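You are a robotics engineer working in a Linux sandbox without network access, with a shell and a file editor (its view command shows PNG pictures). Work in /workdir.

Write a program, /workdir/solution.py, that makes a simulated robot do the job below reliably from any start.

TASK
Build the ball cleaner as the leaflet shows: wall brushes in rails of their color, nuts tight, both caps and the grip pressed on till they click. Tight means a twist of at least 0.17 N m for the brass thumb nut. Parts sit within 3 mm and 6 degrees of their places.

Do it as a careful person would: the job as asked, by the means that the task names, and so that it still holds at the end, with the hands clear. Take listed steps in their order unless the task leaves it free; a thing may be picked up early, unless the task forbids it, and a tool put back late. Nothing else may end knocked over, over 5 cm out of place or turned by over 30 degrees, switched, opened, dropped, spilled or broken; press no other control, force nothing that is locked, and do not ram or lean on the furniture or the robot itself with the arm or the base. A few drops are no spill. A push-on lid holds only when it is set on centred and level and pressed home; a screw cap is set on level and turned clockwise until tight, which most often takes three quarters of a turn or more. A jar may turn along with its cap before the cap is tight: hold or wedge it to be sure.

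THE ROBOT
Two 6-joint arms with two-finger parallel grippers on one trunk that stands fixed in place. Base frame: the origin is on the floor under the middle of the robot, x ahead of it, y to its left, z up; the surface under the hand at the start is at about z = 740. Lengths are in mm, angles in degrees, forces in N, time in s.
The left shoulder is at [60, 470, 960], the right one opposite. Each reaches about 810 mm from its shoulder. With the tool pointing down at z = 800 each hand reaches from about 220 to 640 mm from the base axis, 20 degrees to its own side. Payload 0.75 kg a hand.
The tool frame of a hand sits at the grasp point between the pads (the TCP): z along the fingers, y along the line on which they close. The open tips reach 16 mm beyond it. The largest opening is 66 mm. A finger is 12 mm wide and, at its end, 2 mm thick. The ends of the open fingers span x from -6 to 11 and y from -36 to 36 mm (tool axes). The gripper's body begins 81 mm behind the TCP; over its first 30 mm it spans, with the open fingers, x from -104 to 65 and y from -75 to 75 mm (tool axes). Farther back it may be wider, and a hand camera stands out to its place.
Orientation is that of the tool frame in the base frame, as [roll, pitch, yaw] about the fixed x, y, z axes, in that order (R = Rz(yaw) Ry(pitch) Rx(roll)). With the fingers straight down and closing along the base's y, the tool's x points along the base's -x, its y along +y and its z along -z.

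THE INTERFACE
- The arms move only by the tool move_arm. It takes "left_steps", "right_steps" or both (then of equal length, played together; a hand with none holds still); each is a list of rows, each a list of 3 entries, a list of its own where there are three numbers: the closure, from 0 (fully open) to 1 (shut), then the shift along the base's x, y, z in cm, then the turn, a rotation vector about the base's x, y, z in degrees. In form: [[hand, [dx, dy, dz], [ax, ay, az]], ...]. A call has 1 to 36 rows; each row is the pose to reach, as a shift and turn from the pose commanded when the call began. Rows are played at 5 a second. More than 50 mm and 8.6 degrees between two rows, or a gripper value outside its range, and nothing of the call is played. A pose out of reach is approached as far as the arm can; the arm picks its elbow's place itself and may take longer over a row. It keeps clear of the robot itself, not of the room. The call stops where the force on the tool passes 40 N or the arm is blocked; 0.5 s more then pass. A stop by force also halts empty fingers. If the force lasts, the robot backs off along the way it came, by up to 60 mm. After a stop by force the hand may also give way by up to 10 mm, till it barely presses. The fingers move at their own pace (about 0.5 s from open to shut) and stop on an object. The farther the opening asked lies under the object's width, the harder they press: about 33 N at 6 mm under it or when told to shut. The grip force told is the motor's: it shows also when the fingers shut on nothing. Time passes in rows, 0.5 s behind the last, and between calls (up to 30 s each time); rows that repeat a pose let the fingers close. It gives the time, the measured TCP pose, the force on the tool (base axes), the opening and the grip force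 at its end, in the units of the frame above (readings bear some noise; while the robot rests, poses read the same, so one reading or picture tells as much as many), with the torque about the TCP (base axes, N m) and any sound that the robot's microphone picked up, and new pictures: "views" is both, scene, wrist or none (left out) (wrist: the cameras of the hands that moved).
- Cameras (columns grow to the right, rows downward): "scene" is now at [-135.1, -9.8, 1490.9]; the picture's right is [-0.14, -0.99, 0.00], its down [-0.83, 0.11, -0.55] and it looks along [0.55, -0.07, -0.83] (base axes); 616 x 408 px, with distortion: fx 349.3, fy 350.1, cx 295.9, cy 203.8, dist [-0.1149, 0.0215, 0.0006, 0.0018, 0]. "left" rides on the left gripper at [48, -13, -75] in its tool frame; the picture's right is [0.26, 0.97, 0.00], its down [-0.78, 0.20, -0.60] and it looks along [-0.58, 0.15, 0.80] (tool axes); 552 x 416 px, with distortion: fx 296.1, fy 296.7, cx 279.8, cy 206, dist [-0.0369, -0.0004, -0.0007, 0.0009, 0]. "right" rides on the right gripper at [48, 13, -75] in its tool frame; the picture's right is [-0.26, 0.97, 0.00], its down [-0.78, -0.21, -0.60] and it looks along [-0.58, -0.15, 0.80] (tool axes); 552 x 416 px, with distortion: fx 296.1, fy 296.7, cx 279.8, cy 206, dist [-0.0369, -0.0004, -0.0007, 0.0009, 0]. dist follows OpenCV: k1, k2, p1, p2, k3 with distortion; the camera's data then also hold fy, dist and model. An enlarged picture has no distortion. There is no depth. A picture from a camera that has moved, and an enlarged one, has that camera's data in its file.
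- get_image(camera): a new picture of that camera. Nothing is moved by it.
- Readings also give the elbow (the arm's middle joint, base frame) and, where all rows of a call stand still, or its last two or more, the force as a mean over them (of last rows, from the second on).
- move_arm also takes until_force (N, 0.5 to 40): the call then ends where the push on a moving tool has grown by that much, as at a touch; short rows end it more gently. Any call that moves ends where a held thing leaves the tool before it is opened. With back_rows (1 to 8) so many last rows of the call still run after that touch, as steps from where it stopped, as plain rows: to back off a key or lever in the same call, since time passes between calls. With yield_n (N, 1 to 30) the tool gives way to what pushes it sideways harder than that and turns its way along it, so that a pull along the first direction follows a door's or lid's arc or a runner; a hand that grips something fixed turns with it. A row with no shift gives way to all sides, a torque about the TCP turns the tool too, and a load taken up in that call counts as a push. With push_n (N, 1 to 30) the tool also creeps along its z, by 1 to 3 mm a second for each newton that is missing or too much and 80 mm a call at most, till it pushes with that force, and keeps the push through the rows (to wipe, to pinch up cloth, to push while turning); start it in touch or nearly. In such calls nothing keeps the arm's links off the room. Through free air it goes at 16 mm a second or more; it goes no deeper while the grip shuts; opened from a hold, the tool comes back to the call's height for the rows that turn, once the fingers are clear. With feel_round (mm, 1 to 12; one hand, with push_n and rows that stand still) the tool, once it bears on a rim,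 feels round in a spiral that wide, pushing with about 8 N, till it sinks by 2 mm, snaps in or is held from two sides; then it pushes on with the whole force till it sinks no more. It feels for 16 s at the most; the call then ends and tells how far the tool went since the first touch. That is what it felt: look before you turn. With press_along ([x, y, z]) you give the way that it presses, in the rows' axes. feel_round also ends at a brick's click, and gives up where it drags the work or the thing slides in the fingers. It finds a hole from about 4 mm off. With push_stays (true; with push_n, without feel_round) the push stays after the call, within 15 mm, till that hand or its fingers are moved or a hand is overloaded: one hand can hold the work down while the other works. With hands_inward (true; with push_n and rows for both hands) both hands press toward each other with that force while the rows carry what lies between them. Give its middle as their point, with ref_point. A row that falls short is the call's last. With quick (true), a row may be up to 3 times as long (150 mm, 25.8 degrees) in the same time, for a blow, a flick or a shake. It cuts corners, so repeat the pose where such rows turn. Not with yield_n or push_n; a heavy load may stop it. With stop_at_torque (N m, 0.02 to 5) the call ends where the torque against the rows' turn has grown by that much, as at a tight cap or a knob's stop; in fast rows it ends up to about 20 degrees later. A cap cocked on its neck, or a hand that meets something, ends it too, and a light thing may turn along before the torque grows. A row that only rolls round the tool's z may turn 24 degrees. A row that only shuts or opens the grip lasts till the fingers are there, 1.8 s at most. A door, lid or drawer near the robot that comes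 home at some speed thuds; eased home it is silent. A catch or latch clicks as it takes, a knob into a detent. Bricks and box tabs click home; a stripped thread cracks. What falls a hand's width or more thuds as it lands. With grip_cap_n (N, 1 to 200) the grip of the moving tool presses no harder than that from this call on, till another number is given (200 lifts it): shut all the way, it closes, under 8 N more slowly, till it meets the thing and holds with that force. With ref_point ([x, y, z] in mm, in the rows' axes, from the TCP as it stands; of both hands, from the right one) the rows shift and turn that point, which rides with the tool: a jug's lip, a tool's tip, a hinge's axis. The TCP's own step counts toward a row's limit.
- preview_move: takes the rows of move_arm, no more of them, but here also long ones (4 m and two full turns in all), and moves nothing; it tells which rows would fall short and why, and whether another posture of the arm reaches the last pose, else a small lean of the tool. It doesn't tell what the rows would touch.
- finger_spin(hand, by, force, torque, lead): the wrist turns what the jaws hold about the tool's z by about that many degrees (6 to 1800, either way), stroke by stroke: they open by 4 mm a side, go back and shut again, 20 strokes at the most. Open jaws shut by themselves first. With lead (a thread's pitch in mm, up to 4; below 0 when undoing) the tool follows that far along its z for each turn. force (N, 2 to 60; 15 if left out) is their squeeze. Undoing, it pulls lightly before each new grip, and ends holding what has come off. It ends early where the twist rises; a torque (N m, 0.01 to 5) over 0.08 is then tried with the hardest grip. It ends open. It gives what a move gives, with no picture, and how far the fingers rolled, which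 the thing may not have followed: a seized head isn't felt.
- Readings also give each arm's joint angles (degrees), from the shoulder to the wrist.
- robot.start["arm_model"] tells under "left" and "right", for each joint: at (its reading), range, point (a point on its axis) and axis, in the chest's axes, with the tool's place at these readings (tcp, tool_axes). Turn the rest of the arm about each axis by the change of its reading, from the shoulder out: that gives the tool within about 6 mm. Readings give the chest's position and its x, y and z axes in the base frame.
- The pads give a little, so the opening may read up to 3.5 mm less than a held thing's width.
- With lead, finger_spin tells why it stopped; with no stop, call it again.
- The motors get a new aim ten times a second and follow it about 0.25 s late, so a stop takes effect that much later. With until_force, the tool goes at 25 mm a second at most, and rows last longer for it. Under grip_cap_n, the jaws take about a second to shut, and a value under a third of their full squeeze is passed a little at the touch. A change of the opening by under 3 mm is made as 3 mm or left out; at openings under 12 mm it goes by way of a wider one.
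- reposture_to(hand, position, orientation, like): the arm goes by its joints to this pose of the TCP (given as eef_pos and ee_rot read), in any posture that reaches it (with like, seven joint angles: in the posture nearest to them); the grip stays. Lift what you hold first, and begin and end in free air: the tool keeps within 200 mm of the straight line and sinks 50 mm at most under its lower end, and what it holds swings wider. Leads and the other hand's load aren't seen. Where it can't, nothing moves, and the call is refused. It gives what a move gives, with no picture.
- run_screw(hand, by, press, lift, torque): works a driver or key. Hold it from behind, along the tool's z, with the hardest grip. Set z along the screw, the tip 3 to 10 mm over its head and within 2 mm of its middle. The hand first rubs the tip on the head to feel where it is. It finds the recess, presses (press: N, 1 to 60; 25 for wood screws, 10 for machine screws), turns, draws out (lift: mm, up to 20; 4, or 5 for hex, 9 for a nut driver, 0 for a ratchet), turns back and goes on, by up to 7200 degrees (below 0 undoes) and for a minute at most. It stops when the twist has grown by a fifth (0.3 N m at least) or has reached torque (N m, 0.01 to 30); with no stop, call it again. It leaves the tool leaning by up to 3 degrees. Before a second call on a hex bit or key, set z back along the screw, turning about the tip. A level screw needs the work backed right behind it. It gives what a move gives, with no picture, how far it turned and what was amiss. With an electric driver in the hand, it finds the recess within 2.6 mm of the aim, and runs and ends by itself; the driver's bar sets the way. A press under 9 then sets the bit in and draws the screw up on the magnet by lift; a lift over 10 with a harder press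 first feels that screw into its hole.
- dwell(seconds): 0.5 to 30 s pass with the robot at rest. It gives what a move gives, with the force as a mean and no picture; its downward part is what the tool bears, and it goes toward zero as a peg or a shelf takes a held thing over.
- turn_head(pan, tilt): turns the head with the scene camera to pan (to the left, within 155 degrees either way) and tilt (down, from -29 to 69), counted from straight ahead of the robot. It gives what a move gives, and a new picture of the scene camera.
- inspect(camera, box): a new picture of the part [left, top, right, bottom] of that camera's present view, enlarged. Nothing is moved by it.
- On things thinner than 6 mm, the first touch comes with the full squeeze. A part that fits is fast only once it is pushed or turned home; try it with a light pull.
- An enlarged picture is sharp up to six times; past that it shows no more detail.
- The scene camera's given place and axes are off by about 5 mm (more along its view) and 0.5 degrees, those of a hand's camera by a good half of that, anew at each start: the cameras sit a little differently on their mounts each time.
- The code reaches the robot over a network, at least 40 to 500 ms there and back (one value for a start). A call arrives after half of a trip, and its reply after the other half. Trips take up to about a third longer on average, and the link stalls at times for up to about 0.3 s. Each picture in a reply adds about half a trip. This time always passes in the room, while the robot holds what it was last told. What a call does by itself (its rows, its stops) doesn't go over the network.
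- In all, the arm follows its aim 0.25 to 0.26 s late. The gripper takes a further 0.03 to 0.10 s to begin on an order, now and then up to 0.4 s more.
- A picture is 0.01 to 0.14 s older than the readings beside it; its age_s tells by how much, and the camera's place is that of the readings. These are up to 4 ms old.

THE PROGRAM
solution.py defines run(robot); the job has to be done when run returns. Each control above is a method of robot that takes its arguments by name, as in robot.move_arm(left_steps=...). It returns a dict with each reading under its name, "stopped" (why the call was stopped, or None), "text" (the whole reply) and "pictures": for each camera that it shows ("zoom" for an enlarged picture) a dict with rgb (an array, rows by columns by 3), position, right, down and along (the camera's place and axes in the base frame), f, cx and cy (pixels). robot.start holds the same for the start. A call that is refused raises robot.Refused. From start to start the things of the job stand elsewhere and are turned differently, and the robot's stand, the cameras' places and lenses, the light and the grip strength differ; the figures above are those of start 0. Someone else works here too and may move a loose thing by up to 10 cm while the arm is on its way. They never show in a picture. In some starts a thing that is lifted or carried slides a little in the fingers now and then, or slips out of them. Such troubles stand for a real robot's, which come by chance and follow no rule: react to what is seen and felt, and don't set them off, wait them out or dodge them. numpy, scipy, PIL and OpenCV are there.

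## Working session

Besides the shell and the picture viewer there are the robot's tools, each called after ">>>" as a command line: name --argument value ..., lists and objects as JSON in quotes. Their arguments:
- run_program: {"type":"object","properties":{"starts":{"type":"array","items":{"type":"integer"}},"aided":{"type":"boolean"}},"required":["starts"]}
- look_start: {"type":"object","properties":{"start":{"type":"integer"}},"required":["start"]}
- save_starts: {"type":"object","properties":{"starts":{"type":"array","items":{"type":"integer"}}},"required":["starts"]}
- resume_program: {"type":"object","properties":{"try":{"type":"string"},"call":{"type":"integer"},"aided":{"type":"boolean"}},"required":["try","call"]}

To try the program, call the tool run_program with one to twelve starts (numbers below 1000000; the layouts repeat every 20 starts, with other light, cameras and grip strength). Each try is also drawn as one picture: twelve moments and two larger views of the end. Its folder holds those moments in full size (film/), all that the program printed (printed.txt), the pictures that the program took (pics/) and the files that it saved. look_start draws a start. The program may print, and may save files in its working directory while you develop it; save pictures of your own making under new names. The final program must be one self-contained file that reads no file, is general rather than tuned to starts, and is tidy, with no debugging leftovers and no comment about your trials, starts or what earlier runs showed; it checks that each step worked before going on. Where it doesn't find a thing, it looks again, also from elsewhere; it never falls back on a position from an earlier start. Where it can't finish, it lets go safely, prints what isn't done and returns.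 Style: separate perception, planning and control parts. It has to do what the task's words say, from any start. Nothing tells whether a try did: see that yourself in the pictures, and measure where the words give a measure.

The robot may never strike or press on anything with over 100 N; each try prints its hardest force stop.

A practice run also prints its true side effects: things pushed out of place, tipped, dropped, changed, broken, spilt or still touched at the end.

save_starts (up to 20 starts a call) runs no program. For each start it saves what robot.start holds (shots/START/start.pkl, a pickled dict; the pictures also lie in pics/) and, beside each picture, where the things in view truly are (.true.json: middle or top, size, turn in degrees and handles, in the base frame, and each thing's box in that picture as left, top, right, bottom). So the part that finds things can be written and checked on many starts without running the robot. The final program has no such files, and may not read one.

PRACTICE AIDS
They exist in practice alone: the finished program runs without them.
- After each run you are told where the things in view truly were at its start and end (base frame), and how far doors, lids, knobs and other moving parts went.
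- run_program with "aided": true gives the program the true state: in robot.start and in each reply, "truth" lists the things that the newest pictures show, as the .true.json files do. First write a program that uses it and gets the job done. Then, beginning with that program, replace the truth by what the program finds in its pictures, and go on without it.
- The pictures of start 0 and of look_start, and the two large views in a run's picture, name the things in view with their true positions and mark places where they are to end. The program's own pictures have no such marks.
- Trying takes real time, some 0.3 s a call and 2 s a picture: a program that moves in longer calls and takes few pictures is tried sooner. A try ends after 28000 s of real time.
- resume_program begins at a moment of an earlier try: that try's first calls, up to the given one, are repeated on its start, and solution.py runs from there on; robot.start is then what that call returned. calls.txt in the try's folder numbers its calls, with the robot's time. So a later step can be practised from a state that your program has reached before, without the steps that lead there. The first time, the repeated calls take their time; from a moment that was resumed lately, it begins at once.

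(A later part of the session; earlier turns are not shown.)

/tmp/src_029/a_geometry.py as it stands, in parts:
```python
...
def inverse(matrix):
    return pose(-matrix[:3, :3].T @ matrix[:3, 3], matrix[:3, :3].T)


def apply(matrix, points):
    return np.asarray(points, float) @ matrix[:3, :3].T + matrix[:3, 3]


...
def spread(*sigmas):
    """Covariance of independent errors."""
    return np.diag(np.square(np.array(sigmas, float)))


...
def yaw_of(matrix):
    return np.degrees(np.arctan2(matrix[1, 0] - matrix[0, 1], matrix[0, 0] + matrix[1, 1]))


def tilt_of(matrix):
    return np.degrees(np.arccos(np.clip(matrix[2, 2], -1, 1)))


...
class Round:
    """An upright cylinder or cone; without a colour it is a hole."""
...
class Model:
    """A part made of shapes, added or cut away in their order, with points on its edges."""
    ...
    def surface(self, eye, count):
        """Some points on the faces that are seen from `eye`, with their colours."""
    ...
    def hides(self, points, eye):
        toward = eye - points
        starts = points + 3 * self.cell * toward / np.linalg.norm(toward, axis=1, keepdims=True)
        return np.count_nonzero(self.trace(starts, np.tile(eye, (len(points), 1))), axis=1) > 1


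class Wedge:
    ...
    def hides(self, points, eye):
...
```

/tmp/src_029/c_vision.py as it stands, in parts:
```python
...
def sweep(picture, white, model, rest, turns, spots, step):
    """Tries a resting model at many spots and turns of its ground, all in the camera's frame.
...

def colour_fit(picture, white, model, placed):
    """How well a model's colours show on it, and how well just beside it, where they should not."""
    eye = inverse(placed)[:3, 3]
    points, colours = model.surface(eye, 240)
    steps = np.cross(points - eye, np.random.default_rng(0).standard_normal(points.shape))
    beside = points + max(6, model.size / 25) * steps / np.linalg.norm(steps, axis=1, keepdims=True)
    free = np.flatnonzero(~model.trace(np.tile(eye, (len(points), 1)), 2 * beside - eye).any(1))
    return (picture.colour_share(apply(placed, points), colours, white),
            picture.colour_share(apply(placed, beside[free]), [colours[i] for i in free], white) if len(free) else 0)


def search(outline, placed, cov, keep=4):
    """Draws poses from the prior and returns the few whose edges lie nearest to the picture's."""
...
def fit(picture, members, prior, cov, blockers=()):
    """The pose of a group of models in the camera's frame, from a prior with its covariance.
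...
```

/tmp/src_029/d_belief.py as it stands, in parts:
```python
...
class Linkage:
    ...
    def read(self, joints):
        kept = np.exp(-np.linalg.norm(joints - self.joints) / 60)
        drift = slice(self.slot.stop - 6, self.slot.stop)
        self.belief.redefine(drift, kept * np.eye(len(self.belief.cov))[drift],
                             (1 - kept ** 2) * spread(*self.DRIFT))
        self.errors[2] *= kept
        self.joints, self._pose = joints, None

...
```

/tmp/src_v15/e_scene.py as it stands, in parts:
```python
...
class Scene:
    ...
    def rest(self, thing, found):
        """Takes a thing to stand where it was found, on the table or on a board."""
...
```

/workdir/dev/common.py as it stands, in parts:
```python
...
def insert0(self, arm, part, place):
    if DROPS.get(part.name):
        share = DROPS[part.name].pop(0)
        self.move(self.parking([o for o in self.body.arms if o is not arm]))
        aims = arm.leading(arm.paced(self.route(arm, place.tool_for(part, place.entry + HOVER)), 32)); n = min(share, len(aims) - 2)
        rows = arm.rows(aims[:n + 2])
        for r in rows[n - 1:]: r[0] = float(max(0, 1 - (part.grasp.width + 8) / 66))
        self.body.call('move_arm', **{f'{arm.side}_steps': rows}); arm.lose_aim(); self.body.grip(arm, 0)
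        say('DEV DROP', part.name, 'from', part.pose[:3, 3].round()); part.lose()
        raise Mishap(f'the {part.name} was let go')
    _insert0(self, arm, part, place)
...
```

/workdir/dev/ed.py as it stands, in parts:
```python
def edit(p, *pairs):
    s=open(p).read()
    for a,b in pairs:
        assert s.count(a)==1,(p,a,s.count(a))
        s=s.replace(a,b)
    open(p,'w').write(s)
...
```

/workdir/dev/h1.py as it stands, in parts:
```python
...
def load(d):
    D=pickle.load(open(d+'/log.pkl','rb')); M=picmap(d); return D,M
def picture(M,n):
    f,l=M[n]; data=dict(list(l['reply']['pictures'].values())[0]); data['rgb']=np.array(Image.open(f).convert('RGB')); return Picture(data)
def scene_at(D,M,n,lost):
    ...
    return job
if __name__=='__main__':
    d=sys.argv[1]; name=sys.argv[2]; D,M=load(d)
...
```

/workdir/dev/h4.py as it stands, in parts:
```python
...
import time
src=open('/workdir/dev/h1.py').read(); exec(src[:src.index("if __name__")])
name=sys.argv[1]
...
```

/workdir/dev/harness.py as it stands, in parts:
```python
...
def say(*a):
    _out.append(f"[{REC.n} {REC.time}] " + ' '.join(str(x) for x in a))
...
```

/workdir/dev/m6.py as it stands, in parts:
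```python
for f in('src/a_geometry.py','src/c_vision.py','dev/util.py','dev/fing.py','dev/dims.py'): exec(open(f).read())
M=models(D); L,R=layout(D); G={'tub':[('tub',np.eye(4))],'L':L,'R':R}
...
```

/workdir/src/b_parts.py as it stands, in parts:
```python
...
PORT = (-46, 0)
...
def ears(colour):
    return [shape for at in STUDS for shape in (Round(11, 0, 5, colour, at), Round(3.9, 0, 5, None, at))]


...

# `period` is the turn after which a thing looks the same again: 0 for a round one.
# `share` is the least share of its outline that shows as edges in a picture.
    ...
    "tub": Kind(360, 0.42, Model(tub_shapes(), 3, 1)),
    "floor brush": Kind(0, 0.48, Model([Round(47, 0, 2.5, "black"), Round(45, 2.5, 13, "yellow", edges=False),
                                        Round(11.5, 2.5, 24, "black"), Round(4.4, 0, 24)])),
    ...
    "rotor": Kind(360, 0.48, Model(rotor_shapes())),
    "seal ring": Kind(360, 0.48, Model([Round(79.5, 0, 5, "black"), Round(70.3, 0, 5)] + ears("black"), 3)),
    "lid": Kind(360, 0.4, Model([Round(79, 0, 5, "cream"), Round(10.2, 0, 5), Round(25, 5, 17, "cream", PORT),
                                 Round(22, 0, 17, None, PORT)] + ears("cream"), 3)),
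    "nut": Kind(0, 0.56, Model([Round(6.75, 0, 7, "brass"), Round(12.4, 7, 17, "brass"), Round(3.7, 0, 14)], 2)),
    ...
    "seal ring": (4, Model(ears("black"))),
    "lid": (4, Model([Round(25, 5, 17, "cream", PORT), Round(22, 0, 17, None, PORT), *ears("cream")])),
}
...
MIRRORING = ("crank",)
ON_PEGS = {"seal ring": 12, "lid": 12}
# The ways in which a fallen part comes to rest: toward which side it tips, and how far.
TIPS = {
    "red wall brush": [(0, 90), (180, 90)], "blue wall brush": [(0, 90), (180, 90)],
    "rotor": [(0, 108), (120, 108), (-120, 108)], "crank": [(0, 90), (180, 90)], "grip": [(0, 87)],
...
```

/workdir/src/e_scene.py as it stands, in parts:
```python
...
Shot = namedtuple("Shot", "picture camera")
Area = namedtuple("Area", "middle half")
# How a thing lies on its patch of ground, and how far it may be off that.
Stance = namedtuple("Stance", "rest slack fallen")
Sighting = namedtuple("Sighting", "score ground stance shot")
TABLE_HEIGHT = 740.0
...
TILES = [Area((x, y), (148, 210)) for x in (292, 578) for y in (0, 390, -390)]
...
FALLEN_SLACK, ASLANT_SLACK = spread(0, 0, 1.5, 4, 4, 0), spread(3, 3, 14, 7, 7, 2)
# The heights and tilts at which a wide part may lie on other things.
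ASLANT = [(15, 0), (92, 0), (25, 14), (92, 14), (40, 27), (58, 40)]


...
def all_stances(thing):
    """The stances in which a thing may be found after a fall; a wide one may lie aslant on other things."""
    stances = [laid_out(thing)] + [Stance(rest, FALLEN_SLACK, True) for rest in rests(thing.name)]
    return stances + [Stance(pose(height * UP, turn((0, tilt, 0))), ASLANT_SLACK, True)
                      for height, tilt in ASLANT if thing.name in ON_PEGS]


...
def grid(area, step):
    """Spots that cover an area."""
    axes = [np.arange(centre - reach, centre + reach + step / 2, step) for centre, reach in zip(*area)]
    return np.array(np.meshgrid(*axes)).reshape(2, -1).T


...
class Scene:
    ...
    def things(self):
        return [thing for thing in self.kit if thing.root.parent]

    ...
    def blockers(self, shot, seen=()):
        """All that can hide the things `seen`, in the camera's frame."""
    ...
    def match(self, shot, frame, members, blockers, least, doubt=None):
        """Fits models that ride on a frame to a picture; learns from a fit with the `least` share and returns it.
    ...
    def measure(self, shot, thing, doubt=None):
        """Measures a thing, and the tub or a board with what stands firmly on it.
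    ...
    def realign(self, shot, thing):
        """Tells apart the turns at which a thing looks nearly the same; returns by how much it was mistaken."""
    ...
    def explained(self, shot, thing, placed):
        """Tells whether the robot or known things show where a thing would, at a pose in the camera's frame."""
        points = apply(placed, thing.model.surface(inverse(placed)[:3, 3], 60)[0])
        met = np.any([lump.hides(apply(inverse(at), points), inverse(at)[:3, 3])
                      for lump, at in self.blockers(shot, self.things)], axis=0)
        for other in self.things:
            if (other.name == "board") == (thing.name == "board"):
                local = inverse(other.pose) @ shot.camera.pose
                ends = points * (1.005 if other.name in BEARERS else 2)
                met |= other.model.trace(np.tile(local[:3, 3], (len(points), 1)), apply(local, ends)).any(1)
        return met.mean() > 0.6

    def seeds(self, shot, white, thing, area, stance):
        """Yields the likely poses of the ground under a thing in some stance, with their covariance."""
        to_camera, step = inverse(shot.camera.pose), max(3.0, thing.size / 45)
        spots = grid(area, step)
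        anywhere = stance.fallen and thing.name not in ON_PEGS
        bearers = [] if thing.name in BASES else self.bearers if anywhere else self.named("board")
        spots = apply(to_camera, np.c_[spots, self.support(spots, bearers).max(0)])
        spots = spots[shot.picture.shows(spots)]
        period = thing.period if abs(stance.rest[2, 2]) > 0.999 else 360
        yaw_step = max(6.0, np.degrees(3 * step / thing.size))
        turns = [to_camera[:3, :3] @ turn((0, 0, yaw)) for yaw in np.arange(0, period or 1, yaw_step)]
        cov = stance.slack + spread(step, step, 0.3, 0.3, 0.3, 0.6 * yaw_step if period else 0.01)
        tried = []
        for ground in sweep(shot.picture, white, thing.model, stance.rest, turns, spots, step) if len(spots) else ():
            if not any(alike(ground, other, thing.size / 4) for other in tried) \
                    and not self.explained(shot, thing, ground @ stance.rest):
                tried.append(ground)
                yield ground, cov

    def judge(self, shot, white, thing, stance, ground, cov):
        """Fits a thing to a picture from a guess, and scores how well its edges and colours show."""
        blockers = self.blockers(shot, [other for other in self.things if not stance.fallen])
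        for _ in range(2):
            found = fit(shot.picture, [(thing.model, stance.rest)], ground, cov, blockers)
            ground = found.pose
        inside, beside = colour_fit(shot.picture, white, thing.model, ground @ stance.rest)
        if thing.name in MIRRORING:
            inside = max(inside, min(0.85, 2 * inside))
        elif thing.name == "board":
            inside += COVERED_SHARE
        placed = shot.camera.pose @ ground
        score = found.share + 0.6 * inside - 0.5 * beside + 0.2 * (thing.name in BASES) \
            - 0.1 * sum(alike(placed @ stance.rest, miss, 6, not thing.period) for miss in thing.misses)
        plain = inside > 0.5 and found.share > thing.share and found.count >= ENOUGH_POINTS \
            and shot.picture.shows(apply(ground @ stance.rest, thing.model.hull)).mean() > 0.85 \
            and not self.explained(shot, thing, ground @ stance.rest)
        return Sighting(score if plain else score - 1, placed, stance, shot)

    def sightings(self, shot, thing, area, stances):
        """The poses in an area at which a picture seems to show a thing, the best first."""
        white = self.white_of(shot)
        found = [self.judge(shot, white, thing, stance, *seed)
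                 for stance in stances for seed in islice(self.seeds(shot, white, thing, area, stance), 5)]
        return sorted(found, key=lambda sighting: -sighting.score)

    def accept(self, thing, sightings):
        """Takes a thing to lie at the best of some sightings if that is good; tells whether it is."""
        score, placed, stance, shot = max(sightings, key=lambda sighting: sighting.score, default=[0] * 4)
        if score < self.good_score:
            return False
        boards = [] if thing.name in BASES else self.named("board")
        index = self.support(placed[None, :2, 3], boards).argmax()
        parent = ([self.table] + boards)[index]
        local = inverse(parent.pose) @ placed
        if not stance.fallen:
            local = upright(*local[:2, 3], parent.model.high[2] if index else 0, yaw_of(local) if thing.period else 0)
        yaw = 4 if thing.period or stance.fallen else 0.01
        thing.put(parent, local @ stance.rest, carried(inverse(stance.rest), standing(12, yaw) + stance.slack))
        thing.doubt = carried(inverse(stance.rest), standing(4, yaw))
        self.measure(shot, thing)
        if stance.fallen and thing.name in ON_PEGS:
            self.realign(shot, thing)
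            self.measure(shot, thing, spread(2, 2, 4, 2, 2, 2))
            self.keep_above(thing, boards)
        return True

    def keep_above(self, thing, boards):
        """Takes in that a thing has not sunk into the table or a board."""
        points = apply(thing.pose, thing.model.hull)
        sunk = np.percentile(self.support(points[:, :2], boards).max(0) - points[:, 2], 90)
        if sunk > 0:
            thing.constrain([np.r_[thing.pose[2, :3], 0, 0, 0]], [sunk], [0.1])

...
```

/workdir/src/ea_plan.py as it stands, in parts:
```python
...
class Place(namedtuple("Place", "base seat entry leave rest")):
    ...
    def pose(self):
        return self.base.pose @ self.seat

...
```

```bash
cd /workdir && rm -rf /tmp/src_031 && cp -r src /tmp/src_031 && cat > /tmp/e.py <<'EOF'
exec(open('dev/ed.py').read())
edit('src/b_parts.py',
('''ON_PEGS = {"seal ring": 12, "lid": 12}
''','''ON_PEGS = {"seal ring": 12, "lid": 12}
# After a fall, a wide part is first looked for by its round body, which is the same at all turns.
BODIES = {"seal ring": Model(BAND, 3), "lid": Model(DISC, 3)}
'''),
('''# `period` is the turn''','''BAND = [Round(79.5, 0, 5, "black"), Round(70.3, 0, 5)]
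DISC = [Round(79, 0, 5, "cream"), Round(10.2, 0, 5)]
COLLAR = [Round(25, 5, 17, "cream", PORT), Round(22, 0, 17, None, PORT)]
# `period` is the turn'''),
('''Model([Round(79.5, 0, 5, "black"), Round(70.3, 0, 5)] + ears("black"), 3)''','''Model(BAND + ears("black"), 3)'''),
('''Model([Round(79, 0, 5, "cream"), Round(10.2, 0, 5), Round(25, 5, 17, "cream", PORT),
                                 Round(22, 0, 17, None, PORT)] + ears("cream"), 3)''','''Model(DISC + COLLAR + ears("cream"), 3)'''),
('''Model([Round(25, 5, 17, "cream", PORT), Round(22, 0, 17, None, PORT), *ears("cream")])''','''Model(COLLAR + ears("cream"))'''))
edit('src/c_vision.py',
('''def colour_fit(picture, white, model, placed):
    """How well a model's colours show on it, and how well just beside it, where they should not."""
    eye = inverse(placed)[:3, 3]
    points, colours = model.surface(eye, 240)
''','''def hidden(points, blockers):
    """Tells for each of some points in the camera's frame whether it lies behind one of some blockers."""
    return np.any([np.zeros(len(points), bool)]
                  + [lump.hides(apply(inverse(at), points), inverse(at)[:3, 3]) for lump, at in blockers], axis=0)


def colour_fit(picture, white, model, placed, blockers=()):
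    """How well a model's colours show on it, and how well just beside it, where they should not."""
    eye = inverse(placed)[:3, 3]
    points, colours = model.surface(eye, 240)
    seen = np.flatnonzero(~hidden(apply(placed, points), blockers))
    if len(seen) < 40:
        return 0, 0
    points, colours = points[seen], [colours[i] for i in seen]
'''))
edit('src/e_scene.py',
('''# How a thing lies on its patch of ground, and how far it may be off that.
Stance = namedtuple("Stance", "rest slack fallen")
''','''# How a thing lies on its patch of ground, how far it may be off that, and how near to and far from the tub.
Stance = namedtuple("Stance", "rest slack fallen zone", defaults=[(0, np.inf)])
'''),
('''# The heights and tilts at which a wide part may lie on other things.
ASLANT = [(15, 0), (92, 0), (25, 14), (92, 14), (40, 27), (58, 40)]
''','''# The heights, tilts and zones at which a wide part may lie: on low things, on the tub, or leaning against that.
ASLANT = [(15, 0, (0, np.inf)), (25, 14, (100, np.inf)), (85, 0, (0, 80)), (100, 0, (0, 80)), (92, 13, (0, 80)),
          (90, 26, (0, 80)), (40, 25, (70, 190)), (50, 34, (60, 150)), (58, 42, (60, 150)), (66, 50, (60, 150))]
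'''),
('''ASLANT_SLACK, True)
                      for height, tilt in ASLANT if thing.name in ON_PEGS]
''','''ASLANT_SLACK, True, zone)
                      for height, tilt, zone in ASLANT if thing.name in BODIES]


def looks(thing, stance):
    """The model by which a thing is looked for in a stance, and the turn after which that looks the same again."""
    model, period = (BODIES[thing.name], 0) if stance.fallen and thing.name in BODIES else (thing.model, thing.period)
    return model, period if abs(stance.rest[2, 2]) > 0.999 else 360
'''),
('''        met = np.any([lump.hides(apply(inverse(at), points), inverse(at)[:3, 3])
                      for lump, at in self.blockers(shot, self.things)], axis=0)
''','''        met = hidden(points, self.blockers(shot, self.things))
'''),
('''        spots = grid(area, step)
        anywhere = stance.fallen and thing.name not in ON_PEGS
''','''        spots = grid(area, step)
        away = np.linalg.norm(spots - self.tub.pose[:2, 3], axis=1)
        spots = spots[(away >= stance.zone[0]) & (away < stance.zone[1])]
        anywhere = stance.fallen and thing.name not in BODIES
'''),
('''        period = thing.period if abs(stance.rest[2, 2]) > 0.999 else 360
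''','''        model, period = looks(thing, stance)
'''),
("sweep(shot.picture, white, thing.model, stance.rest,","sweep(shot.picture, white, model, stance.rest,"),
('''        for _ in range(2):
            found = fit(shot.picture, [(thing.model, stance.rest)], ground, cov, blockers)
            ground = found.pose
        inside, beside = colour_fit(shot.picture, white, thing.model, ground @ stance.rest)
''','''        model = looks(thing, stance)[0]
        for _ in range(2):
            found = fit(shot.picture, [(model, stance.rest)], ground, cov, blockers)
            ground = found.pose
        inside, beside = colour_fit(shot.picture, white, model, ground @ stance.rest, blockers)
'''),
('''        self.measure(shot, thing)
        if stance.fallen and thing.name in ON_PEGS:
            self.realign(shot, thing)
            self.measure(shot, thing, spread(2, 2, 4, 2, 2, 2))
            self.keep_above(thing, boards)
        return True
''','''        by_body = looks(thing, stance)[0] is not thing.model
        if by_body:
            self.realign(shot, thing)
        self.measure(shot, thing)
        if by_body:
            self.keep_above(thing, boards)
        return True
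'''))
EOF
python3 /tmp/e.py && cat > dev/h5.py <<'EOF'
# all forced drops of a wide part: python3 dev/h5.py NAME RUN ...   (first view, and the false-positive scores of the tiles)
import time,ast
src=open('/workdir/dev/h1.py').read(); exec(src[:src.index("if __name__")])
name=sys.argv[1]; tiles='-t' in sys.argv
for d in [a for a in sys.argv[2:] if a!='-t']:
    lines=open(f'runs/{d}/say.txt').read().splitlines(); i=[k for k,l in enumerate(lines) if 'DEV DROP '+name in l]
    if not i: continue
    lines=lines[i[0]:]; n0=int(re.match(r'\[(\d+)',[l for l in lines if 'SURVEY' in l][0])[1]); D,M=load('runs/'+d)
    hunts=[l for l in lines if 'HUNT '+name in l]; x,y=map(float,re.search(r'HUNT [a-z ]+\[ *(\S+) +(\S+?) *\]',hunts[0]).groups())
    tr=[l for l in lines if 'TRUE' in l]; tr=ast.literal_eval(tr[0][tr[0].index('{'):]) if tr else {}
    views=[(n0+1,Area(np.array([x,y]),(130,130)))]
    if tiles:
        views=[(int(re.match(r'\[(\d+)',a)[1])+1,t) for a,t in zip(hunts,TILES) if ' False ' in a][:6]
    for n,area in views:
        job=scene_at(D,M,n,name); sc=job.scene; thing=[t for t in sc.kit if t.name==name][0]
        for t in sc.things:
            if t.name in ('floor brush','rotor','seal ring') and np.linalg.norm((t.pose-sc.tub.pose)[:2,3])<30: t.parent=sc.tub; t.local=inverse(sc.tub.pose)@sc.table.pose@t.local
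        shot=Shot(picture(M,n),sc.head); t0=time.time(); sc.good_score=0.84
        found=sc.sightings(shot,thing,area,all_stances(thing)); P=lambda s:(s.ground@s.stance.rest)
        other=[s for s in found if np.linalg.norm((P(s)-P(found[0]))[:2,3])>25]
        txt=f'{d} {n} {time.time()-t0:.0f}s '+' | '.join(f"{s.score:.2f} {P(s)[:3,3].round()} t{tilt_of(P(s)):.0f}" for s in found[:1]+other[:1])
        if sc.accept(thing,found): txt+=f'  -> {apply(thing.pose,(thing.model.low+thing.model.high)/2).round()} y{yaw_of(thing.pose):.0f} t{tilt_of(thing.pose):.0f}'
        print(txt,'TRUE',tr.get('centre'),tr.get('yaw',0)+90,tr.get('tilt'),flush=True)
EOF
python3 dev/h5.py "seal ring" $(cd runs; ls -d 03[01]_*) > /tmp/o1 2>&1 & python3 dev/h5.py lid $(cd runs; ls -d 03[01]_*) > /tmp/o2 2>&1; wait; cat /tmp/o1 /tmp/o2
```

```text
030_start113 104 22s 1.18 [339. -22. 804.] t39 | -0.32 [292. -43. 813.] t0  -> [348. -21. 802.] y3 t39 TRUE [347.0, -18.0, 804.0] 8.0 39
030_start114 100 8s 1.29 [437.  40. 739.] t4 | 0.87 [408.  34. 769.] t4  -> [447.  40. 746.] y2 t4 TRUE [439.0, 45.0, 748.0] 2.0 4
030_start115 111 7s 1.29 [513.  97. 745.] t7 | -0.27 [293. -40. 813.] t0  -> [522.  96. 749.] y0 t7 TRUE [516.0, 93.0, 752.0] 0.0 7
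030_start116 114 26s 1.23 [361.  10. 788.] t40 | -0.23 [290. -40. 813.] t0  -> [370.   8. 786.] y-10 t40 TRUE [365.0, 10.0, 788.0] -3.0 40
030_start117 102 2s 1.31 [602. 328. 743.] t0 | -0.78 [627. 242. 760.] t1  -> [612. 328. 751.] y1 t0 TRUE [603.0, 333.0, 751.0] 1.0 0
030_start118 104 5s 1.17 [510. 127. 771.] t28 | -0.47 [402.  92. 822.] t57  -> [519. 124. 772.] y-11 t28 TRUE [512.0, 124.0, 776.0] -14.0 28
030_start119 110 16s 1.19 [350. -23. 804.] t37 | -0.25 [300. -44. 813.] t0  -> [359. -23. 802.] y5 t37 TRUE [359.0, -21.0, 804.0] 8.0 37
031_start112 102 2s 1.25 [595. 345. 759.] t0 | -0.26 [571. 336. 777.] t5  -> [605. 345. 762.] y2 t0 TRUE [599.0, 346.0, 767.0] 2.0 0
031_start113 103 20s 1.14 [340. -24. 806.] t42 | -0.28 [296. -45. 812.] t0  -> [349. -22. 802.] y7 t42 TRUE [350.0, -19.0, 804.0] 11.0 42
031_start116 109 30s 1.24 [362.  16. 785.] t39 | -0.20 [288. -41. 812.] t0  -> [370.  14. 784.] y-14 t39 TRUE [364.0, 16.0, 788.0] -7.0 39
031_start117 104 3s 1.27 [605. 342. 760.] t1 | -0.23 [571. 329. 788.] t5  -> [614. 344. 762.] y1 t1 TRUE [607.0, 348.0, 766.0] 1.0 2
031_start119 107 28s 1.17 [337. -17. 805.] t41 | -0.26 [291. -40. 814.] t0  -> [345. -16. 802.] y6 t41 TRUE [346.0, -15.0, 804.0] 11.0 41
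031_start120 101 8s 1.26 [458.  63. 741.] t4 | -0.23 [416.  63. 792.] t6  -> [468.  64. 747.] y5 t4 TRUE [466.0, 61.0, 748.0] 4.0 4
031_start121 101 27s 1.19 [375.  20. 784.] t38 | -0.24 [293. -36. 812.] t0  -> [384.  18. 783.] y-6 t38 TRUE [385.0, 20.0, 786.0] 0.0 38
031_start122 102 9s 1.28 [448.  65. 740.] t4 | 0.84 [409.  54. 786.] t4  -> [458.  65. 747.] y4 t4 TRUE [453.0, 64.0, 748.0] 3.0 4
030_start113 190 8s 1.22 [ 356. -160.  785.] t32 | 0.93 [ 326. -145.  835.] t34  -> [ 368. -162.  789.] y3 t32 TRUE [371.0, -158.0, 787.0] -1.0 33
030_start114 143 5s 1.28 [ 518. -189.  764.] t3 | 0.77 [ 476. -172.  805.] t6  -> [ 527. -189.  774.] y2 t3 TRUE [524.0, -182.0, 774.0] 2.0 2
030_start115 161 7s 1.33 [ 367. -175.  783.] t29 | -0.43 [ 324. -153.  812.] t48  -> [ 379. -175.  789.] y17 t29 TRUE [372.0, -179.0, 786.0] 14.0 29
030_start116 210 7s 1.21 [ 360. -146.  786.] t34 | -0.26 [ 371. -184.  820.] t54  -> [ 372. -148.  790.] y8 t34 TRUE [373.0, -143.0, 788.0] 5.0 34
030_start117 196 4s 1.33 [ 589. -323.  759.] t7 | -0.57 [ 420. -110.  803.] t30  -> [ 600. -324.  767.] y-1 t7 TRUE [605.0, -315.0, 766.0] -1.0 7
030_start118 159 6s 1.33 [ 564. -246.  767.] t1 | -0.14 [ 370. -189.  822.] t54  -> [ 573. -246.  776.] y-0 t1 TRUE [572.0, -245.0, 774.0] 0.0 1
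030_start119 208 7s 1.12 [ 470. -142.  765.] t13 | 0.81 [ 432. -132.  813.] t14  -> [ 480. -140.  773.] y4 t13 TRUE [486.0, -137.0, 771.0] 3.0 13
031_start112 145 7s 1.32 [ 510. -190.  766.] t3 | -0.29 [316. -37. 774.] t32  -> [ 519. -190.  775.] y2 t3 TRUE [526.0, -184.0, 774.0] 3.0 2
031_start113 150 6s 1.15 [ 380. -137.  794.] t33 | 0.62 [ 369. -104.  780.] t57  -> [ 392. -139.  797.] y5 t33 TRUE [396.0, -133.0, 796.0] 0.0 34
031_start117 150 4s 1.30 [ 587. -330.  759.] t7 | -0.62 [ 405. -106.  822.] t31  -> [ 598. -330.  767.] y-0 t7 TRUE [603.0, -321.0, 766.0] 1.0 7
031_start119 159 7s 1.18 [ 466. -128.  760.] t11 | 0.71 [ 404. -119.  810.] t49  -> [ 476. -125.  768.] y7 t11 TRUE [482.0, -122.0, 768.0] 7.0 11
031_start120 145 6s 1.10 [ 386. -130.  797.] t34 | 0.57 [ 367. -108.  819.] t43  -> [ 399. -132.  799.] y5 t34 TRUE [397.0, -132.0, 796.0] 0.0 34
031_start121 176 6s 0.17 [ 379. -132.  795.] t32 | -0.43 [ 422. -102.  795.] t43 TRUE [397.0, -128.0, 795.0] 10.0 32
031_start122 146 6s 1.15 [ 362. -113.  801.] t46 | -0.13 [310. -48. 780.] t28  -> [ 375. -111.  804.] y30 t46 TRUE [381.0, -108.0, 799.0] 23.0 46
```

```bash
cd /workdir && python3 dev/h5.py "seal ring" -t 031_start116 030_start119 > /tmp/o1 2>&1 & cd /workdir; python3 dev/h5.py lid -t 031_start122 031_start121 > /tmp/o2 2>&1; wait; cat /tmp/o1 /tmp/o2 | cut -c1-150; python3 - <<'EOF'
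import json,glob
t=json.load(open(glob.glob('/workdir/shots/0/pics/*scene.true.json')[0]))
print([x['name'] for x in t['things']])
EOF
```

```text
031_start116 115 46s 1.23 [362.  16. 785.] t39 | 1.06 [191.  46. 800.] t66  -> [371.  14. 784.] y-14 t39 TRUE [364.0, 16.0, 788.0] -7.0 39
031_start116 121 20s -0.61 [160. 623. 791.] t19 TRUE [364.0, 16.0, 788.0] -7.0 39
031_start116 141 3s -0.45 [422.  13. 653.] t16 | -0.67 [397. -38. 781.] t58 TRUE [364.0, 16.0, 788.0] -7.0 39
031_start116 145 1s  TRUE [364.0, 16.0, 788.0] -7.0 39
030_start119 116 33s 1.19 [350. -23. 804.] t37 | -0.28 [301. -44. 812.] t0  -> [350. -32. 810.] y-105 t37 TRUE [359.0, -21.0, 804.0] 8.0 37
030_start119 122 16s -0.78 [190. 572. 777.] t5 | -0.79 [177. 527. 795.] t18 TRUE [359.0, -21.0, 804.0] 8.0 37
030_start119 128 18s 0.23 [ 203. -167.  760.] t66 | -0.45 [ 161. -608.  790.] t47 TRUE [359.0, -21.0, 804.0] 8.0 37
030_start119 142 1s -0.02 [469. 251. 681.] t54 | -0.56 [485. 272. 759.] t0 TRUE [359.0, -21.0, 804.0] 8.0 37
030_start119 146 0s  TRUE [359.0, -21.0, 804.0] 8.0 37
031_start122 152 9s 1.13 [ 363. -114.  799.] t45 | 0.67 [ 397. -116.  753.] t43  -> [ 376. -112.  802.] y30 t46 TRUE [381.0, -108.0, 799.0] 23.0 46
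031_start122 158 3s -0.69 [427. 537. 770.] t11 | -0.70 [401. 535. 773.] t31 TRUE [381.0, -108.0, 799.0] 23.0 46
031_start122 164 4s -0.08 [ 374. -199.  810.] t54 | -0.09 [ 342. -167.  854.] t54 TRUE [381.0, -108.0, 799.0] 23.0 46
031_start122 170 8s 0.85 [ 417. -118.  731.] t45 | -0.40 [720.  96. 815.] t1  -> [ 398. -110.  795.] y37 t45 TRUE [381.0, -108.0, 799.0] 23.0 46
['ball cleaner tub', 'round floor brush', 'red wall brush', 'red wall brush', 'blue wall brush', 'blue wall brush', 'paddle rotor', 'seal ring', 'teal bushing', 'ball cleaner lid', 'crank arm', 'brass thumb nut', 'brass thumb nut', 'brass thumb nut', 'green port cap', 'black shaft cap']
```

```bash
cd /workdir && cat dev/y3.py; for d in runs/023_*; do echo "== $d"; grep -E "^OK|GIVEN" $d/printed.txt | tr '\n' ';' | cut -c1-420; echo; done; grep -h -E "slipped" runs/02[4-9]*/printed.txt runs/01*/printed.txt runs/02[0-2]*/printed.txt | sort | uniq -c
```

```text
def main(robot):
    k = layout(robot); job = Job(robot); say('layout', k); CAP[0] = 900
    rng = np.random.default_rng(int(abs(robot.start['left_force'][0] * 1000 + robot.start['right_force'][1] * 100)) + k)
    job.prepare()
    todo = [['red wall brush', 'blue wall brush'] * 2, ['floor brush', 'rotor', 'crank', 'grip', 'shaft cap'], ['seal ring', 'lid', 'nut', 'nut', 'nut', 'port cap', 'bushing']][k % 3]
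    Skills.screw = lambda *a: True
    for step in steps(*todo):
        if step.part not in ('floor brush', 'seal ring'): DROPS[step.part] = [int(rng.integers(1, 9))]
        t0 = robot.time
        try:
            job.do(step); print('OK', step.part, round(robot.time - t0))
        except Halt as h:
            say('GIVEN UP', h); print('GIVEN UP', step.part, h); job.wind_up()
    finish(job)
TRIES = 6
== runs/023_start100
OK red wall brush 71;GIVEN UP blue wall brush no hand can bring the blue wall brush to its place;OK red wall brush 73;GIVEN UP blue wall brush move_arm was refused: row 1 steps farther than a row can; nothing moved;

== runs/023_start101
OK seal ring 30;OK lid 51;OK nut 55;OK nut 55;OK nut 57;GIVEN UP port cap the port cap does not go in;OK bushing 141;

== runs/023_start102
OK seal ring 28;OK lid 80;OK nut 67;GIVEN UP nut no hand can bring the nut to its place;OK nut 95;OK port cap 57;OK bushing 60;

== runs/023_start103
OK red wall brush 67;OK blue wall brush 69;GIVEN UP red wall brush no hand can bring the red wall brush to its place;GIVEN UP blue wall brush the blue wall brush is not where it was;

== runs/023_start104
GIVEN UP red wall brush no hand can bring the red wall brush to its place;GIVEN UP blue wall brush a move was stopped: out of reach;OK red wall brush 58;OK blue wall brush 103;

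== runs/023_start105
GIVEN UP seal ring the fingers missed the seal ring;OK lid 70;GIVEN UP nut the nut does not go in;

== runs/023_start106
GIVEN UP red wall brush no hand can bring the red wall brush to its place;GIVEN UP blue wall brush no hand can bring the blue wall brush to its place;GIVEN UP red wall brush no hand can bring the red wall brush to its place;OK blue wall brush 73;

== runs/023_start107
OK seal ring 31;OK lid 96;OK nut 55;OK nut 342;OK nut 55;OK port cap 52;OK bushing 63;

== runs/023_start108
OK floor brush 37;OK rotor 73;GIVEN UP crank no hand can bring the crank to its place;GIVEN UP grip the crank is not in sight;GIVEN UP shaft cap the shaft cap does not go in;

== runs/023_start109
OK red wall brush 94;OK blue wall brush 153;OK red wall brush 60;

== runs/023_start110
GIVEN UP red wall brush a move was stopped: out of reach;GIVEN UP blue wall brush no hand can bring the blue wall brush to its place;GIVEN UP red wall brush a move was stopped: out of reach;GIVEN UP blue wall brush no hand can bring the blue wall brush to its place;

== runs/023_start111
OK red wall brush 65;OK blue wall brush 102;GIVEN UP red wall brush no hand can bring the red wall brush to its place;OK blue wall brush 133;

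      4 Trouble: the crank slipped out of the fingers.
      1 Trouble: the floor brush slipped out of the fingers.
      1 Trouble: the lid slipped out of the fingers.
      3 Trouble: the nut slipped out of the fingers.
      1 Trouble: the rotor slipped out of the fingers.
      4 Trouble: the seal ring slipped out of the fingers.
```

```bash
cd /workdir && cat dev/p6.py dev/p1.py | head -80; for s in 100 103 104 106 110 111; do echo == $s; grep -E "DEV DROP|GIVEN|HUNT.*True|TRUE|SET DOWN" runs/023_start$s/say.txt | grep -B3 "GIVEN" | grep -E "HUNT|GIVEN" | cut -c1-140; done
```

```text
# how often a fallen part can be taken at all: python3 dev/p6.py COUNT only [patch.py]
exec('\n'.join(open('dev/p1.py').read().split('\n')[:50]))
if sys.argv[3:]: exec(open(sys.argv[3]).read())
def fallen(job,part,home,rest,rng):
    sc=job.scene
    while True:
        s=0.04 if rng.random()<0.5 else rng.uniform(0,0.5); spot=home[:2,3]*(1-s)+s*np.array([290,-36])+rng.normal(0,28,2)
        part.put(None,home,tiny)
        T=upright(*spot,0,rng.uniform(0,360))@rest; pts=apply(T,part.model.points)
        h=sc.support(pts[:,:2],sc.bearers).max(0)
        if np.ptp(h)>2: continue
        T=lifted(T,h.max()); pts=apply(T,part.model.points)
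        if any(o.name!='board' and np.any(np.all((apply(inverse(o.pose),pts)>o.model.low)&(apply(inverse(o.pose),pts)<o.model.high),axis=1)) for o in sc.things): continue
        part.put(sc.table,inverse(sc.table.pose)@T,tiny); return
def sweep_parts(test,count,only):
    job=setup(); sc=job.scene; P=job.planner; tub=sc.tub; tub.put(sc.table,upright(290,-36,0,5),tiny); rng=np.random.default_rng(1)
    for step in LEAFLET:
        part=max([p for p in sc.named(step.part) if not p.rides_on(tub)],key=lambda p:p.pose[0,3]); home=part.local.copy()
        for rest in rests(part.name) if any(o in part.name for o in only.split(',')) else ():
            res=[]; t=time.time()
            for i in range(count): fallen(job,part,home,rest,rng); res.append(test(job,part,step))
            print(f'{part.name:16s} rest {tilt_of(rest):3.0f}: {np.mean([bool(r) and "FAIL" not in r and "LOOP" not in r for r in res]):.2f} {time.time()-t:.0f}s',' '.join(r for r in res if len(r)>1),flush=True)
        part.put(sc.table,home,tiny); bring(job,part,step)
def takeable(job,part,step):
    return '+' if next(job.planner.holds(part,part.pose,GRASPS[part.name]),None) else ''
def brought(job,part,step): return ','.join(bring(job,part,step))
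sweep_parts(brought if sys.argv[1][0]=='b' else takeable,int(sys.argv[1].lstrip('b')),sys.argv[2])
exec(open('dev/off.py').read())
class Fake: start=pickle.load(open('shots/0/start.pkl','rb'))
tiny=np.eye(6)*1e-4
def desc(arm,g): return f'{arm.side[0]}{round(180-tilt_of(g.tool))*(1 if g.tool[:3,2]@g.frame[:3,0]>=-1e-6 else -1)}'
def setup():
    job=Job(Fake()); sc=job.scene
    for n,T in LAY+RAY:
        next(t for t in sc.kit if t.name==n and not t.parent).put(sc.table,inverse(sc.table.pose)@T,tiny)
    return job
def bring(job,part,step,verbose=False):
    P=job.planner; sc=job.scene; out=[]
    for i in range(4):
        t=time.time()
        try:
            arm,g=P.pick(part,step); a=arm.posture(part.pose@g.tool); part.grasp=g; pl=P.place(arm,part,P.seats(part,step))
        except Halt as e:
            gs=[g for g in GRASPS[part.name] if handy(part.pose@g.tool)]
            R=[any(P.reaches(a,part.pose@g.tool) and P.reaches(a,lifted(part.pose@g.tool,50)) for a in P.arms) for g in gs]; C=[P.clear(part.pose@g.tool,g.opening,part) for g in gs]
            return out+[f'FAIL({part.pose[0,3]:.0f},{part.pose[1,3]:.0f},h{len(gs)} R{sum(R)} C{sum(C)} RC{sum(np.array(R)&C)})']
        b=arm.posture(lifted(pl.pose@g.tool,pl.leave))
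        if verbose: print(f'{part.name:16s} {desc(arm,g)} spot {np.round(g.frame[:3,3])} yaw {yaw_of(g.frame):.0f} J {a.round()} {b.round()} to {pl.pose[:3,3].round()} {yaw_of(pl.seat):.0f}  {time.time()-t:.1f}s')
        out.append(desc(arm,g)+(f'*{tilt_of(pl.seat):.0f}' if pl.base is sc.table else '')+(f'[{time.time()-t:.0f}s]' if time.time()-t>3 else ''))
        part.put(pl.base,pl.seat,tiny)
        if pl.base is not sc.table: assert P.seat_of(part,step); return out
    return out+['LOOP']
def trial(x,y,yaw,verbose=False,drops=0,only=''):
    job=setup(); sc=job.scene; P=job.planner
    tub=sc.tub; out=[]; rng=np.random.default_rng(1)
    for far in ((520,10),(543,27),(620,-60),(335,-35)):
        tub.put(sc.table,upright(*far,0,0),tiny); out.append(desc(*P.hold(tub,TUB_BY_WALL if far[0]>400 else TUB_BY_POST)))
    tub.put(sc.table,upright(x,y,0,yaw),tiny)
    for step in LEAFLET:
        part=max([p for p in sc.named(step.part) if not p.rides_on(tub)],key=lambda p:p.pose[0,3])
        home=part.local.copy()
        for rest in rests(part.name) if drops and (not only or only in part.name) else ():
            res=[]
            while len(res)<drops:
                s=rng.uniform(0,0.7); spot=home[:2,3]*(1-s)+s*np.array([x,y])+rng.normal(0,35,2)
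                part.put(None,home,tiny)
                T=upright(*spot,sc.support(spot[None],sc.named('board')).max(),rng.uniform(0,360))@rest
                pts=apply(T,part.model.points)
                if any(o.name!='board' and np.any(np.all((apply(inverse(o.pose),pts)>o.model.low-3)&(apply(inverse(o.pose),pts)<o.model.high+3),axis=1)) for o in sc.things): continue
                part.put(sc.table,inverse(sc.table.pose)@T,tiny); res.append(','.join(bring(job,part,step)))
            print(f'{part.name:16s} rest {tilt_of(rest):.0f}:',' '.join(res),flush=True)
        part.put(sc.table,home,tiny)
        out+=bring(job,part,step,verbose)
        if part.name=='grip': out.append('('+desc(*P.hold(part,swivels(part)))+')')
        elif step.finish=='pressed': out.append('('+desc(*P.hold(part,pokes(part)))+')')
        elif step.finish=='screwed': out.append('('+desc(*P.hold(part,SPINS))+')')
    print(x,y,yaw,' '.join(out))
    if verbose: print([(a.side,s.round()) for a,g,s in P.lookouts([np.array(s,float) for s in ((x,y),(x+140,y),(x,y+140),(x,y-140),(570,300),(570,-280),(680,0),(700,400))])])
for a in sys.argv[1:]: trial(*eval(a))
== 100
[136 226.6]   HUNT blue wall brush [652. 225.] True [630.1 165.6 754.3] tilt 88 6s
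[136 226.6] GIVEN UP no hand can bring the blue wall brush to its place
[201 322.2]   HUNT blue wall brush [528. 179.] True [521.8 223.  760. ] tilt 87 6s
[207 342.6] GIVEN UP move_arm was refused: row 1 steps farther than a row can; nothing moved
== 103
[212 339.7]   HUNT red wall brush [511.  56.] True [471.5  11.7 738.1] tilt 93 5s
[212 339.7] GIVEN UP no hand can bring the red wall brush to its place
[384 680.4] GIVEN UP the blue wall brush is not where it was
== 104
[208 291.3]   HUNT red wall brush [ 202. -197.] True [ 193.4 -205.3  750.8] tilt 102 4s
[208 291.3] GIVEN UP no hand can bring the red wall brush to its place
[271 428.1] GIVEN UP a move was stopped: out of reach
== 106
[85 149.9]   HUNT red wall brush [619. 104.] True [616.5 102.6 730.1] tilt 65 7s
[85 149.9] GIVEN UP no hand can bring the red wall brush to its place
[136 221.8]   HUNT blue wall brush [681.  55.] True [669.4  -3.7 752. ] tilt 90 6s
[136 221.8] GIVEN UP no hand can bring the blue wall brush to its place
[186 288.5]   HUNT red wall brush [612. 100.] True [607.7  98.8 740.1] tilt 69 6s
[186 288.5] GIVEN UP no hand can bring the red wall brush to its place
== 110
[132 283.1] GIVEN UP a move was stopped: out of reach
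[195 376.9]   HUNT blue wall brush [570. 124.] True [616.4  85.8 746.7] tilt 87 6s
[195 376.9] GIVEN UP no hand can bring the blue wall brush to its place
[252 522.5] GIVEN UP a move was stopped: out of reach
[312 614.7]   HUNT blue wall brush [570. 124.] True [570.  123.7 750.3] tilt 93 5s
[312 614.7] GIVEN UP no hand can bring the blue wall brush to its place
== 111
[212 339.1]   HUNT red wall brush [ 198. -157.] True [ 195.4 -143.1  745.6] tilt 99 4s
[212 339.1] GIVEN UP no hand can bring the red wall brush to its place
```

```bash
cd /workdir && (timeout 550 python3 dev/p6.py b8 "wall brush" > /tmp/o1 2>&1 & timeout 550 python3 dev/p6.py b8 "crank,grip,rotor,cap,bushing,floor" > /tmp/o2 2>&1; wait); cut -c1-330 /tmp/o1 /tmp/o2
```

```text
red wall brush   rest  90: 0.75 15s l-50*90[3s],l50 l80*90,l50 FAIL(608,165,h61 R24 C9 RC0) l90*90,l50 l90*90,r-40 l120*90,r60 r130*90,r60 FAIL(569,211,h61 R27 C14 RC0)
red wall brush   rest  90: 1.00 46s l110*90[4s],r-40 l70*90[6s],r-40 l90*90[6s],r-40 l90*90[5s],r-40 l90*90[5s],r-40 l90*90[7s],r-40 l-40*90[7s],r-40 l90*90[5s],r-40
blue wall brush  rest  90: 0.88 14s l-50*90,l-40 l120*90,r-40 l90*90,r-40 l-60*90,l-40 FAIL(634,193,h61 R12 C34 RC0) l90*90,l60 l90*90,r-40 l-50*90,l-40
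blue wall brush  rest  90: 1.00 48s l-50 r-50*90[18s],l120*90[5s],l60 l90*90[5s],l60 l110*90[5s],l60 l-50 l90*90[5s],l-50 l-80*90[4s],l-60 l90*90[5s],l60
red wall brush   rest  90: 1.00 10s l50 l-40*90,l50 l90*90,r50 l50 l100*90,r50 l-40*90,l50 l90*90,l50 l-50*90,l50
red wall brush   rest  90: 1.00 20s l90*90,r-40 l90*90,r-40 l-100*90,r-40 l90*90,r-40 l120*90,r-50 l120*90,r-50 l90*90,r-40 l100*90,r-40
blue wall brush  rest  90: 1.00 302s l-50*0[19s],r-40*90[4s],l-40 l90*90[26s],l-40*0[18s],r-40*90[4s],l-40 l90*90[25s],l-40*0[18s],r-40*90[4s],l-40 l-40*0[18s],r-40*90[4s],l-40 l70*90[26s],l-40*0[19s],r-40*90[4s],l-40 l-70*90[26s],l-40*0[20s],r-40*90[4s],l-40 l-40*0[18s],r-40*90[4s],l-40 l-60*90[23s],l-40*0[16s],r-40*90[3s],l-40
blue wall brush  rest  90: 1.00 9s l50 l-60*90,l-50 l-50*90,l-50 l-40 l-60*90,l-50 l100*90,l60 l-60*90,l-50 l90*90,l-50
floor brush      rest   0: 1.00 1s l0 l0 l0 l0 l18 l0 l0 l0
rotor            rest   0: 1.00 2s l0 l0 l0 l0 l0 l0 l0 l0
rotor            rest 108: 1.00 46s l-63*0,r10 l-50*0[3s],r10 l-63*0,r10 l63*0[3s],r10 l90*108[19s],l-63*0[3s],r10 l-63*0[3s],r10 l-63*0[4s],l0 l63*0[3s],r10
rotor            rest 108: 1.00 42s l90*108[8s],r-63 l-63*0,r10 l90*108[8s],r-63 l63*0[3s],r10 l-50*0[3s],r10 l90*108[8s],r-63 l-63*0,r10 l-63*0[4s],l0
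rotor            rest 108: 0.88 38s l-90*108[10s],l-63 l-63 l90*108[9s],l-63 l-90*108[9s],l-63 l90*108[10s],l-63 l-63 l-63 FAIL(474,224,h13 R0 C10 RC0)
port cap         rest   0: 1.00 1s r0 r0 r0 r0 r0 r0 r0 r0
port cap         rest  90: 1.00 15s r110*90[3s],l42 r50 r-30 r50 r-100*90[3s],l42 r-100*90[3s],l42 r-100*90[3s],l42 r50
port cap         rest 180: 1.00 27s r-130*90[3s],l42 r-130*90[3s],l42 r-130*90[3s],l42 r140*90[3s],l42 r140*90[3s],l42 r140*90[3s],l42 r-130*90[3s],l42 r-130*90[3s],l42
bushing          rest   0: 1.00 1s l0 l0 l0 l0 l0 l0 l0 l0
bushing          rest  50: 1.00 1s l0 l0 l0 l0 l0 l10 l0 l0
bushing          rest  90: 1.00 25s l50*0,r10 l42*0[3s],r10 l-90*50[4s],r0 l50*0,r10 l-40*0,r10 l-40*0,r10 l50*0,r10 l50*0,r10
bushing          rest 180: 1.00 169s l-130*90[18s],r-40*0,r10 l-130*90[18s],r-40*0,r10 l-130*90[18s],r-40*0,r10 l-130*90[17s],r-40*0,r10 l-130*90[18s],r-40*0,r10 l-130*90[18s],r-40*0,r10 l-130*90[19s],r-40*0[3s],r10 l-130*90[19s],r-40*0,r10
crank            rest   0: 1.00 1s r0 r0 r0 r0 r0 r0 r0 r0
crank            rest  90: 1.00 9s r-40*0,l10 r70*90,r50 r50 r-40*0,l10 r-40*0,l10 r-50*0,r0 r-60*90,r50 r50
crank            rest  90: 1.00 7s r50 r60 r60 r-70*90[3s],r-50 r-40 r-60 r80*90[3s],r-50 r-50
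grip             rest   0: 1.00 1s r0 r0 r0 r0 r0 r0 r0 r0
grip             rest  87: 1.00 1s r42 r42 r42 r50 r42 r42 r42 r50
shaft cap        rest   0: 1.00 1s r0 r0 r0 r0 r0 r0 r0 r0
shaft cap        rest  90: 1.00 8s r-40 r-40 r42 r-100*90,l-40 r-40 r-40 r100*90,l-40 r100*90,l-40
shaft cap        rest 180: 1.00 18s r-130*90,l-40 r-130*90,l-40 r-130*90,l-40 r-130*90,l-40 r-130*90,l-40 r-130*90,l-40 r-130*90,l-40 r-130*90,l-40
```

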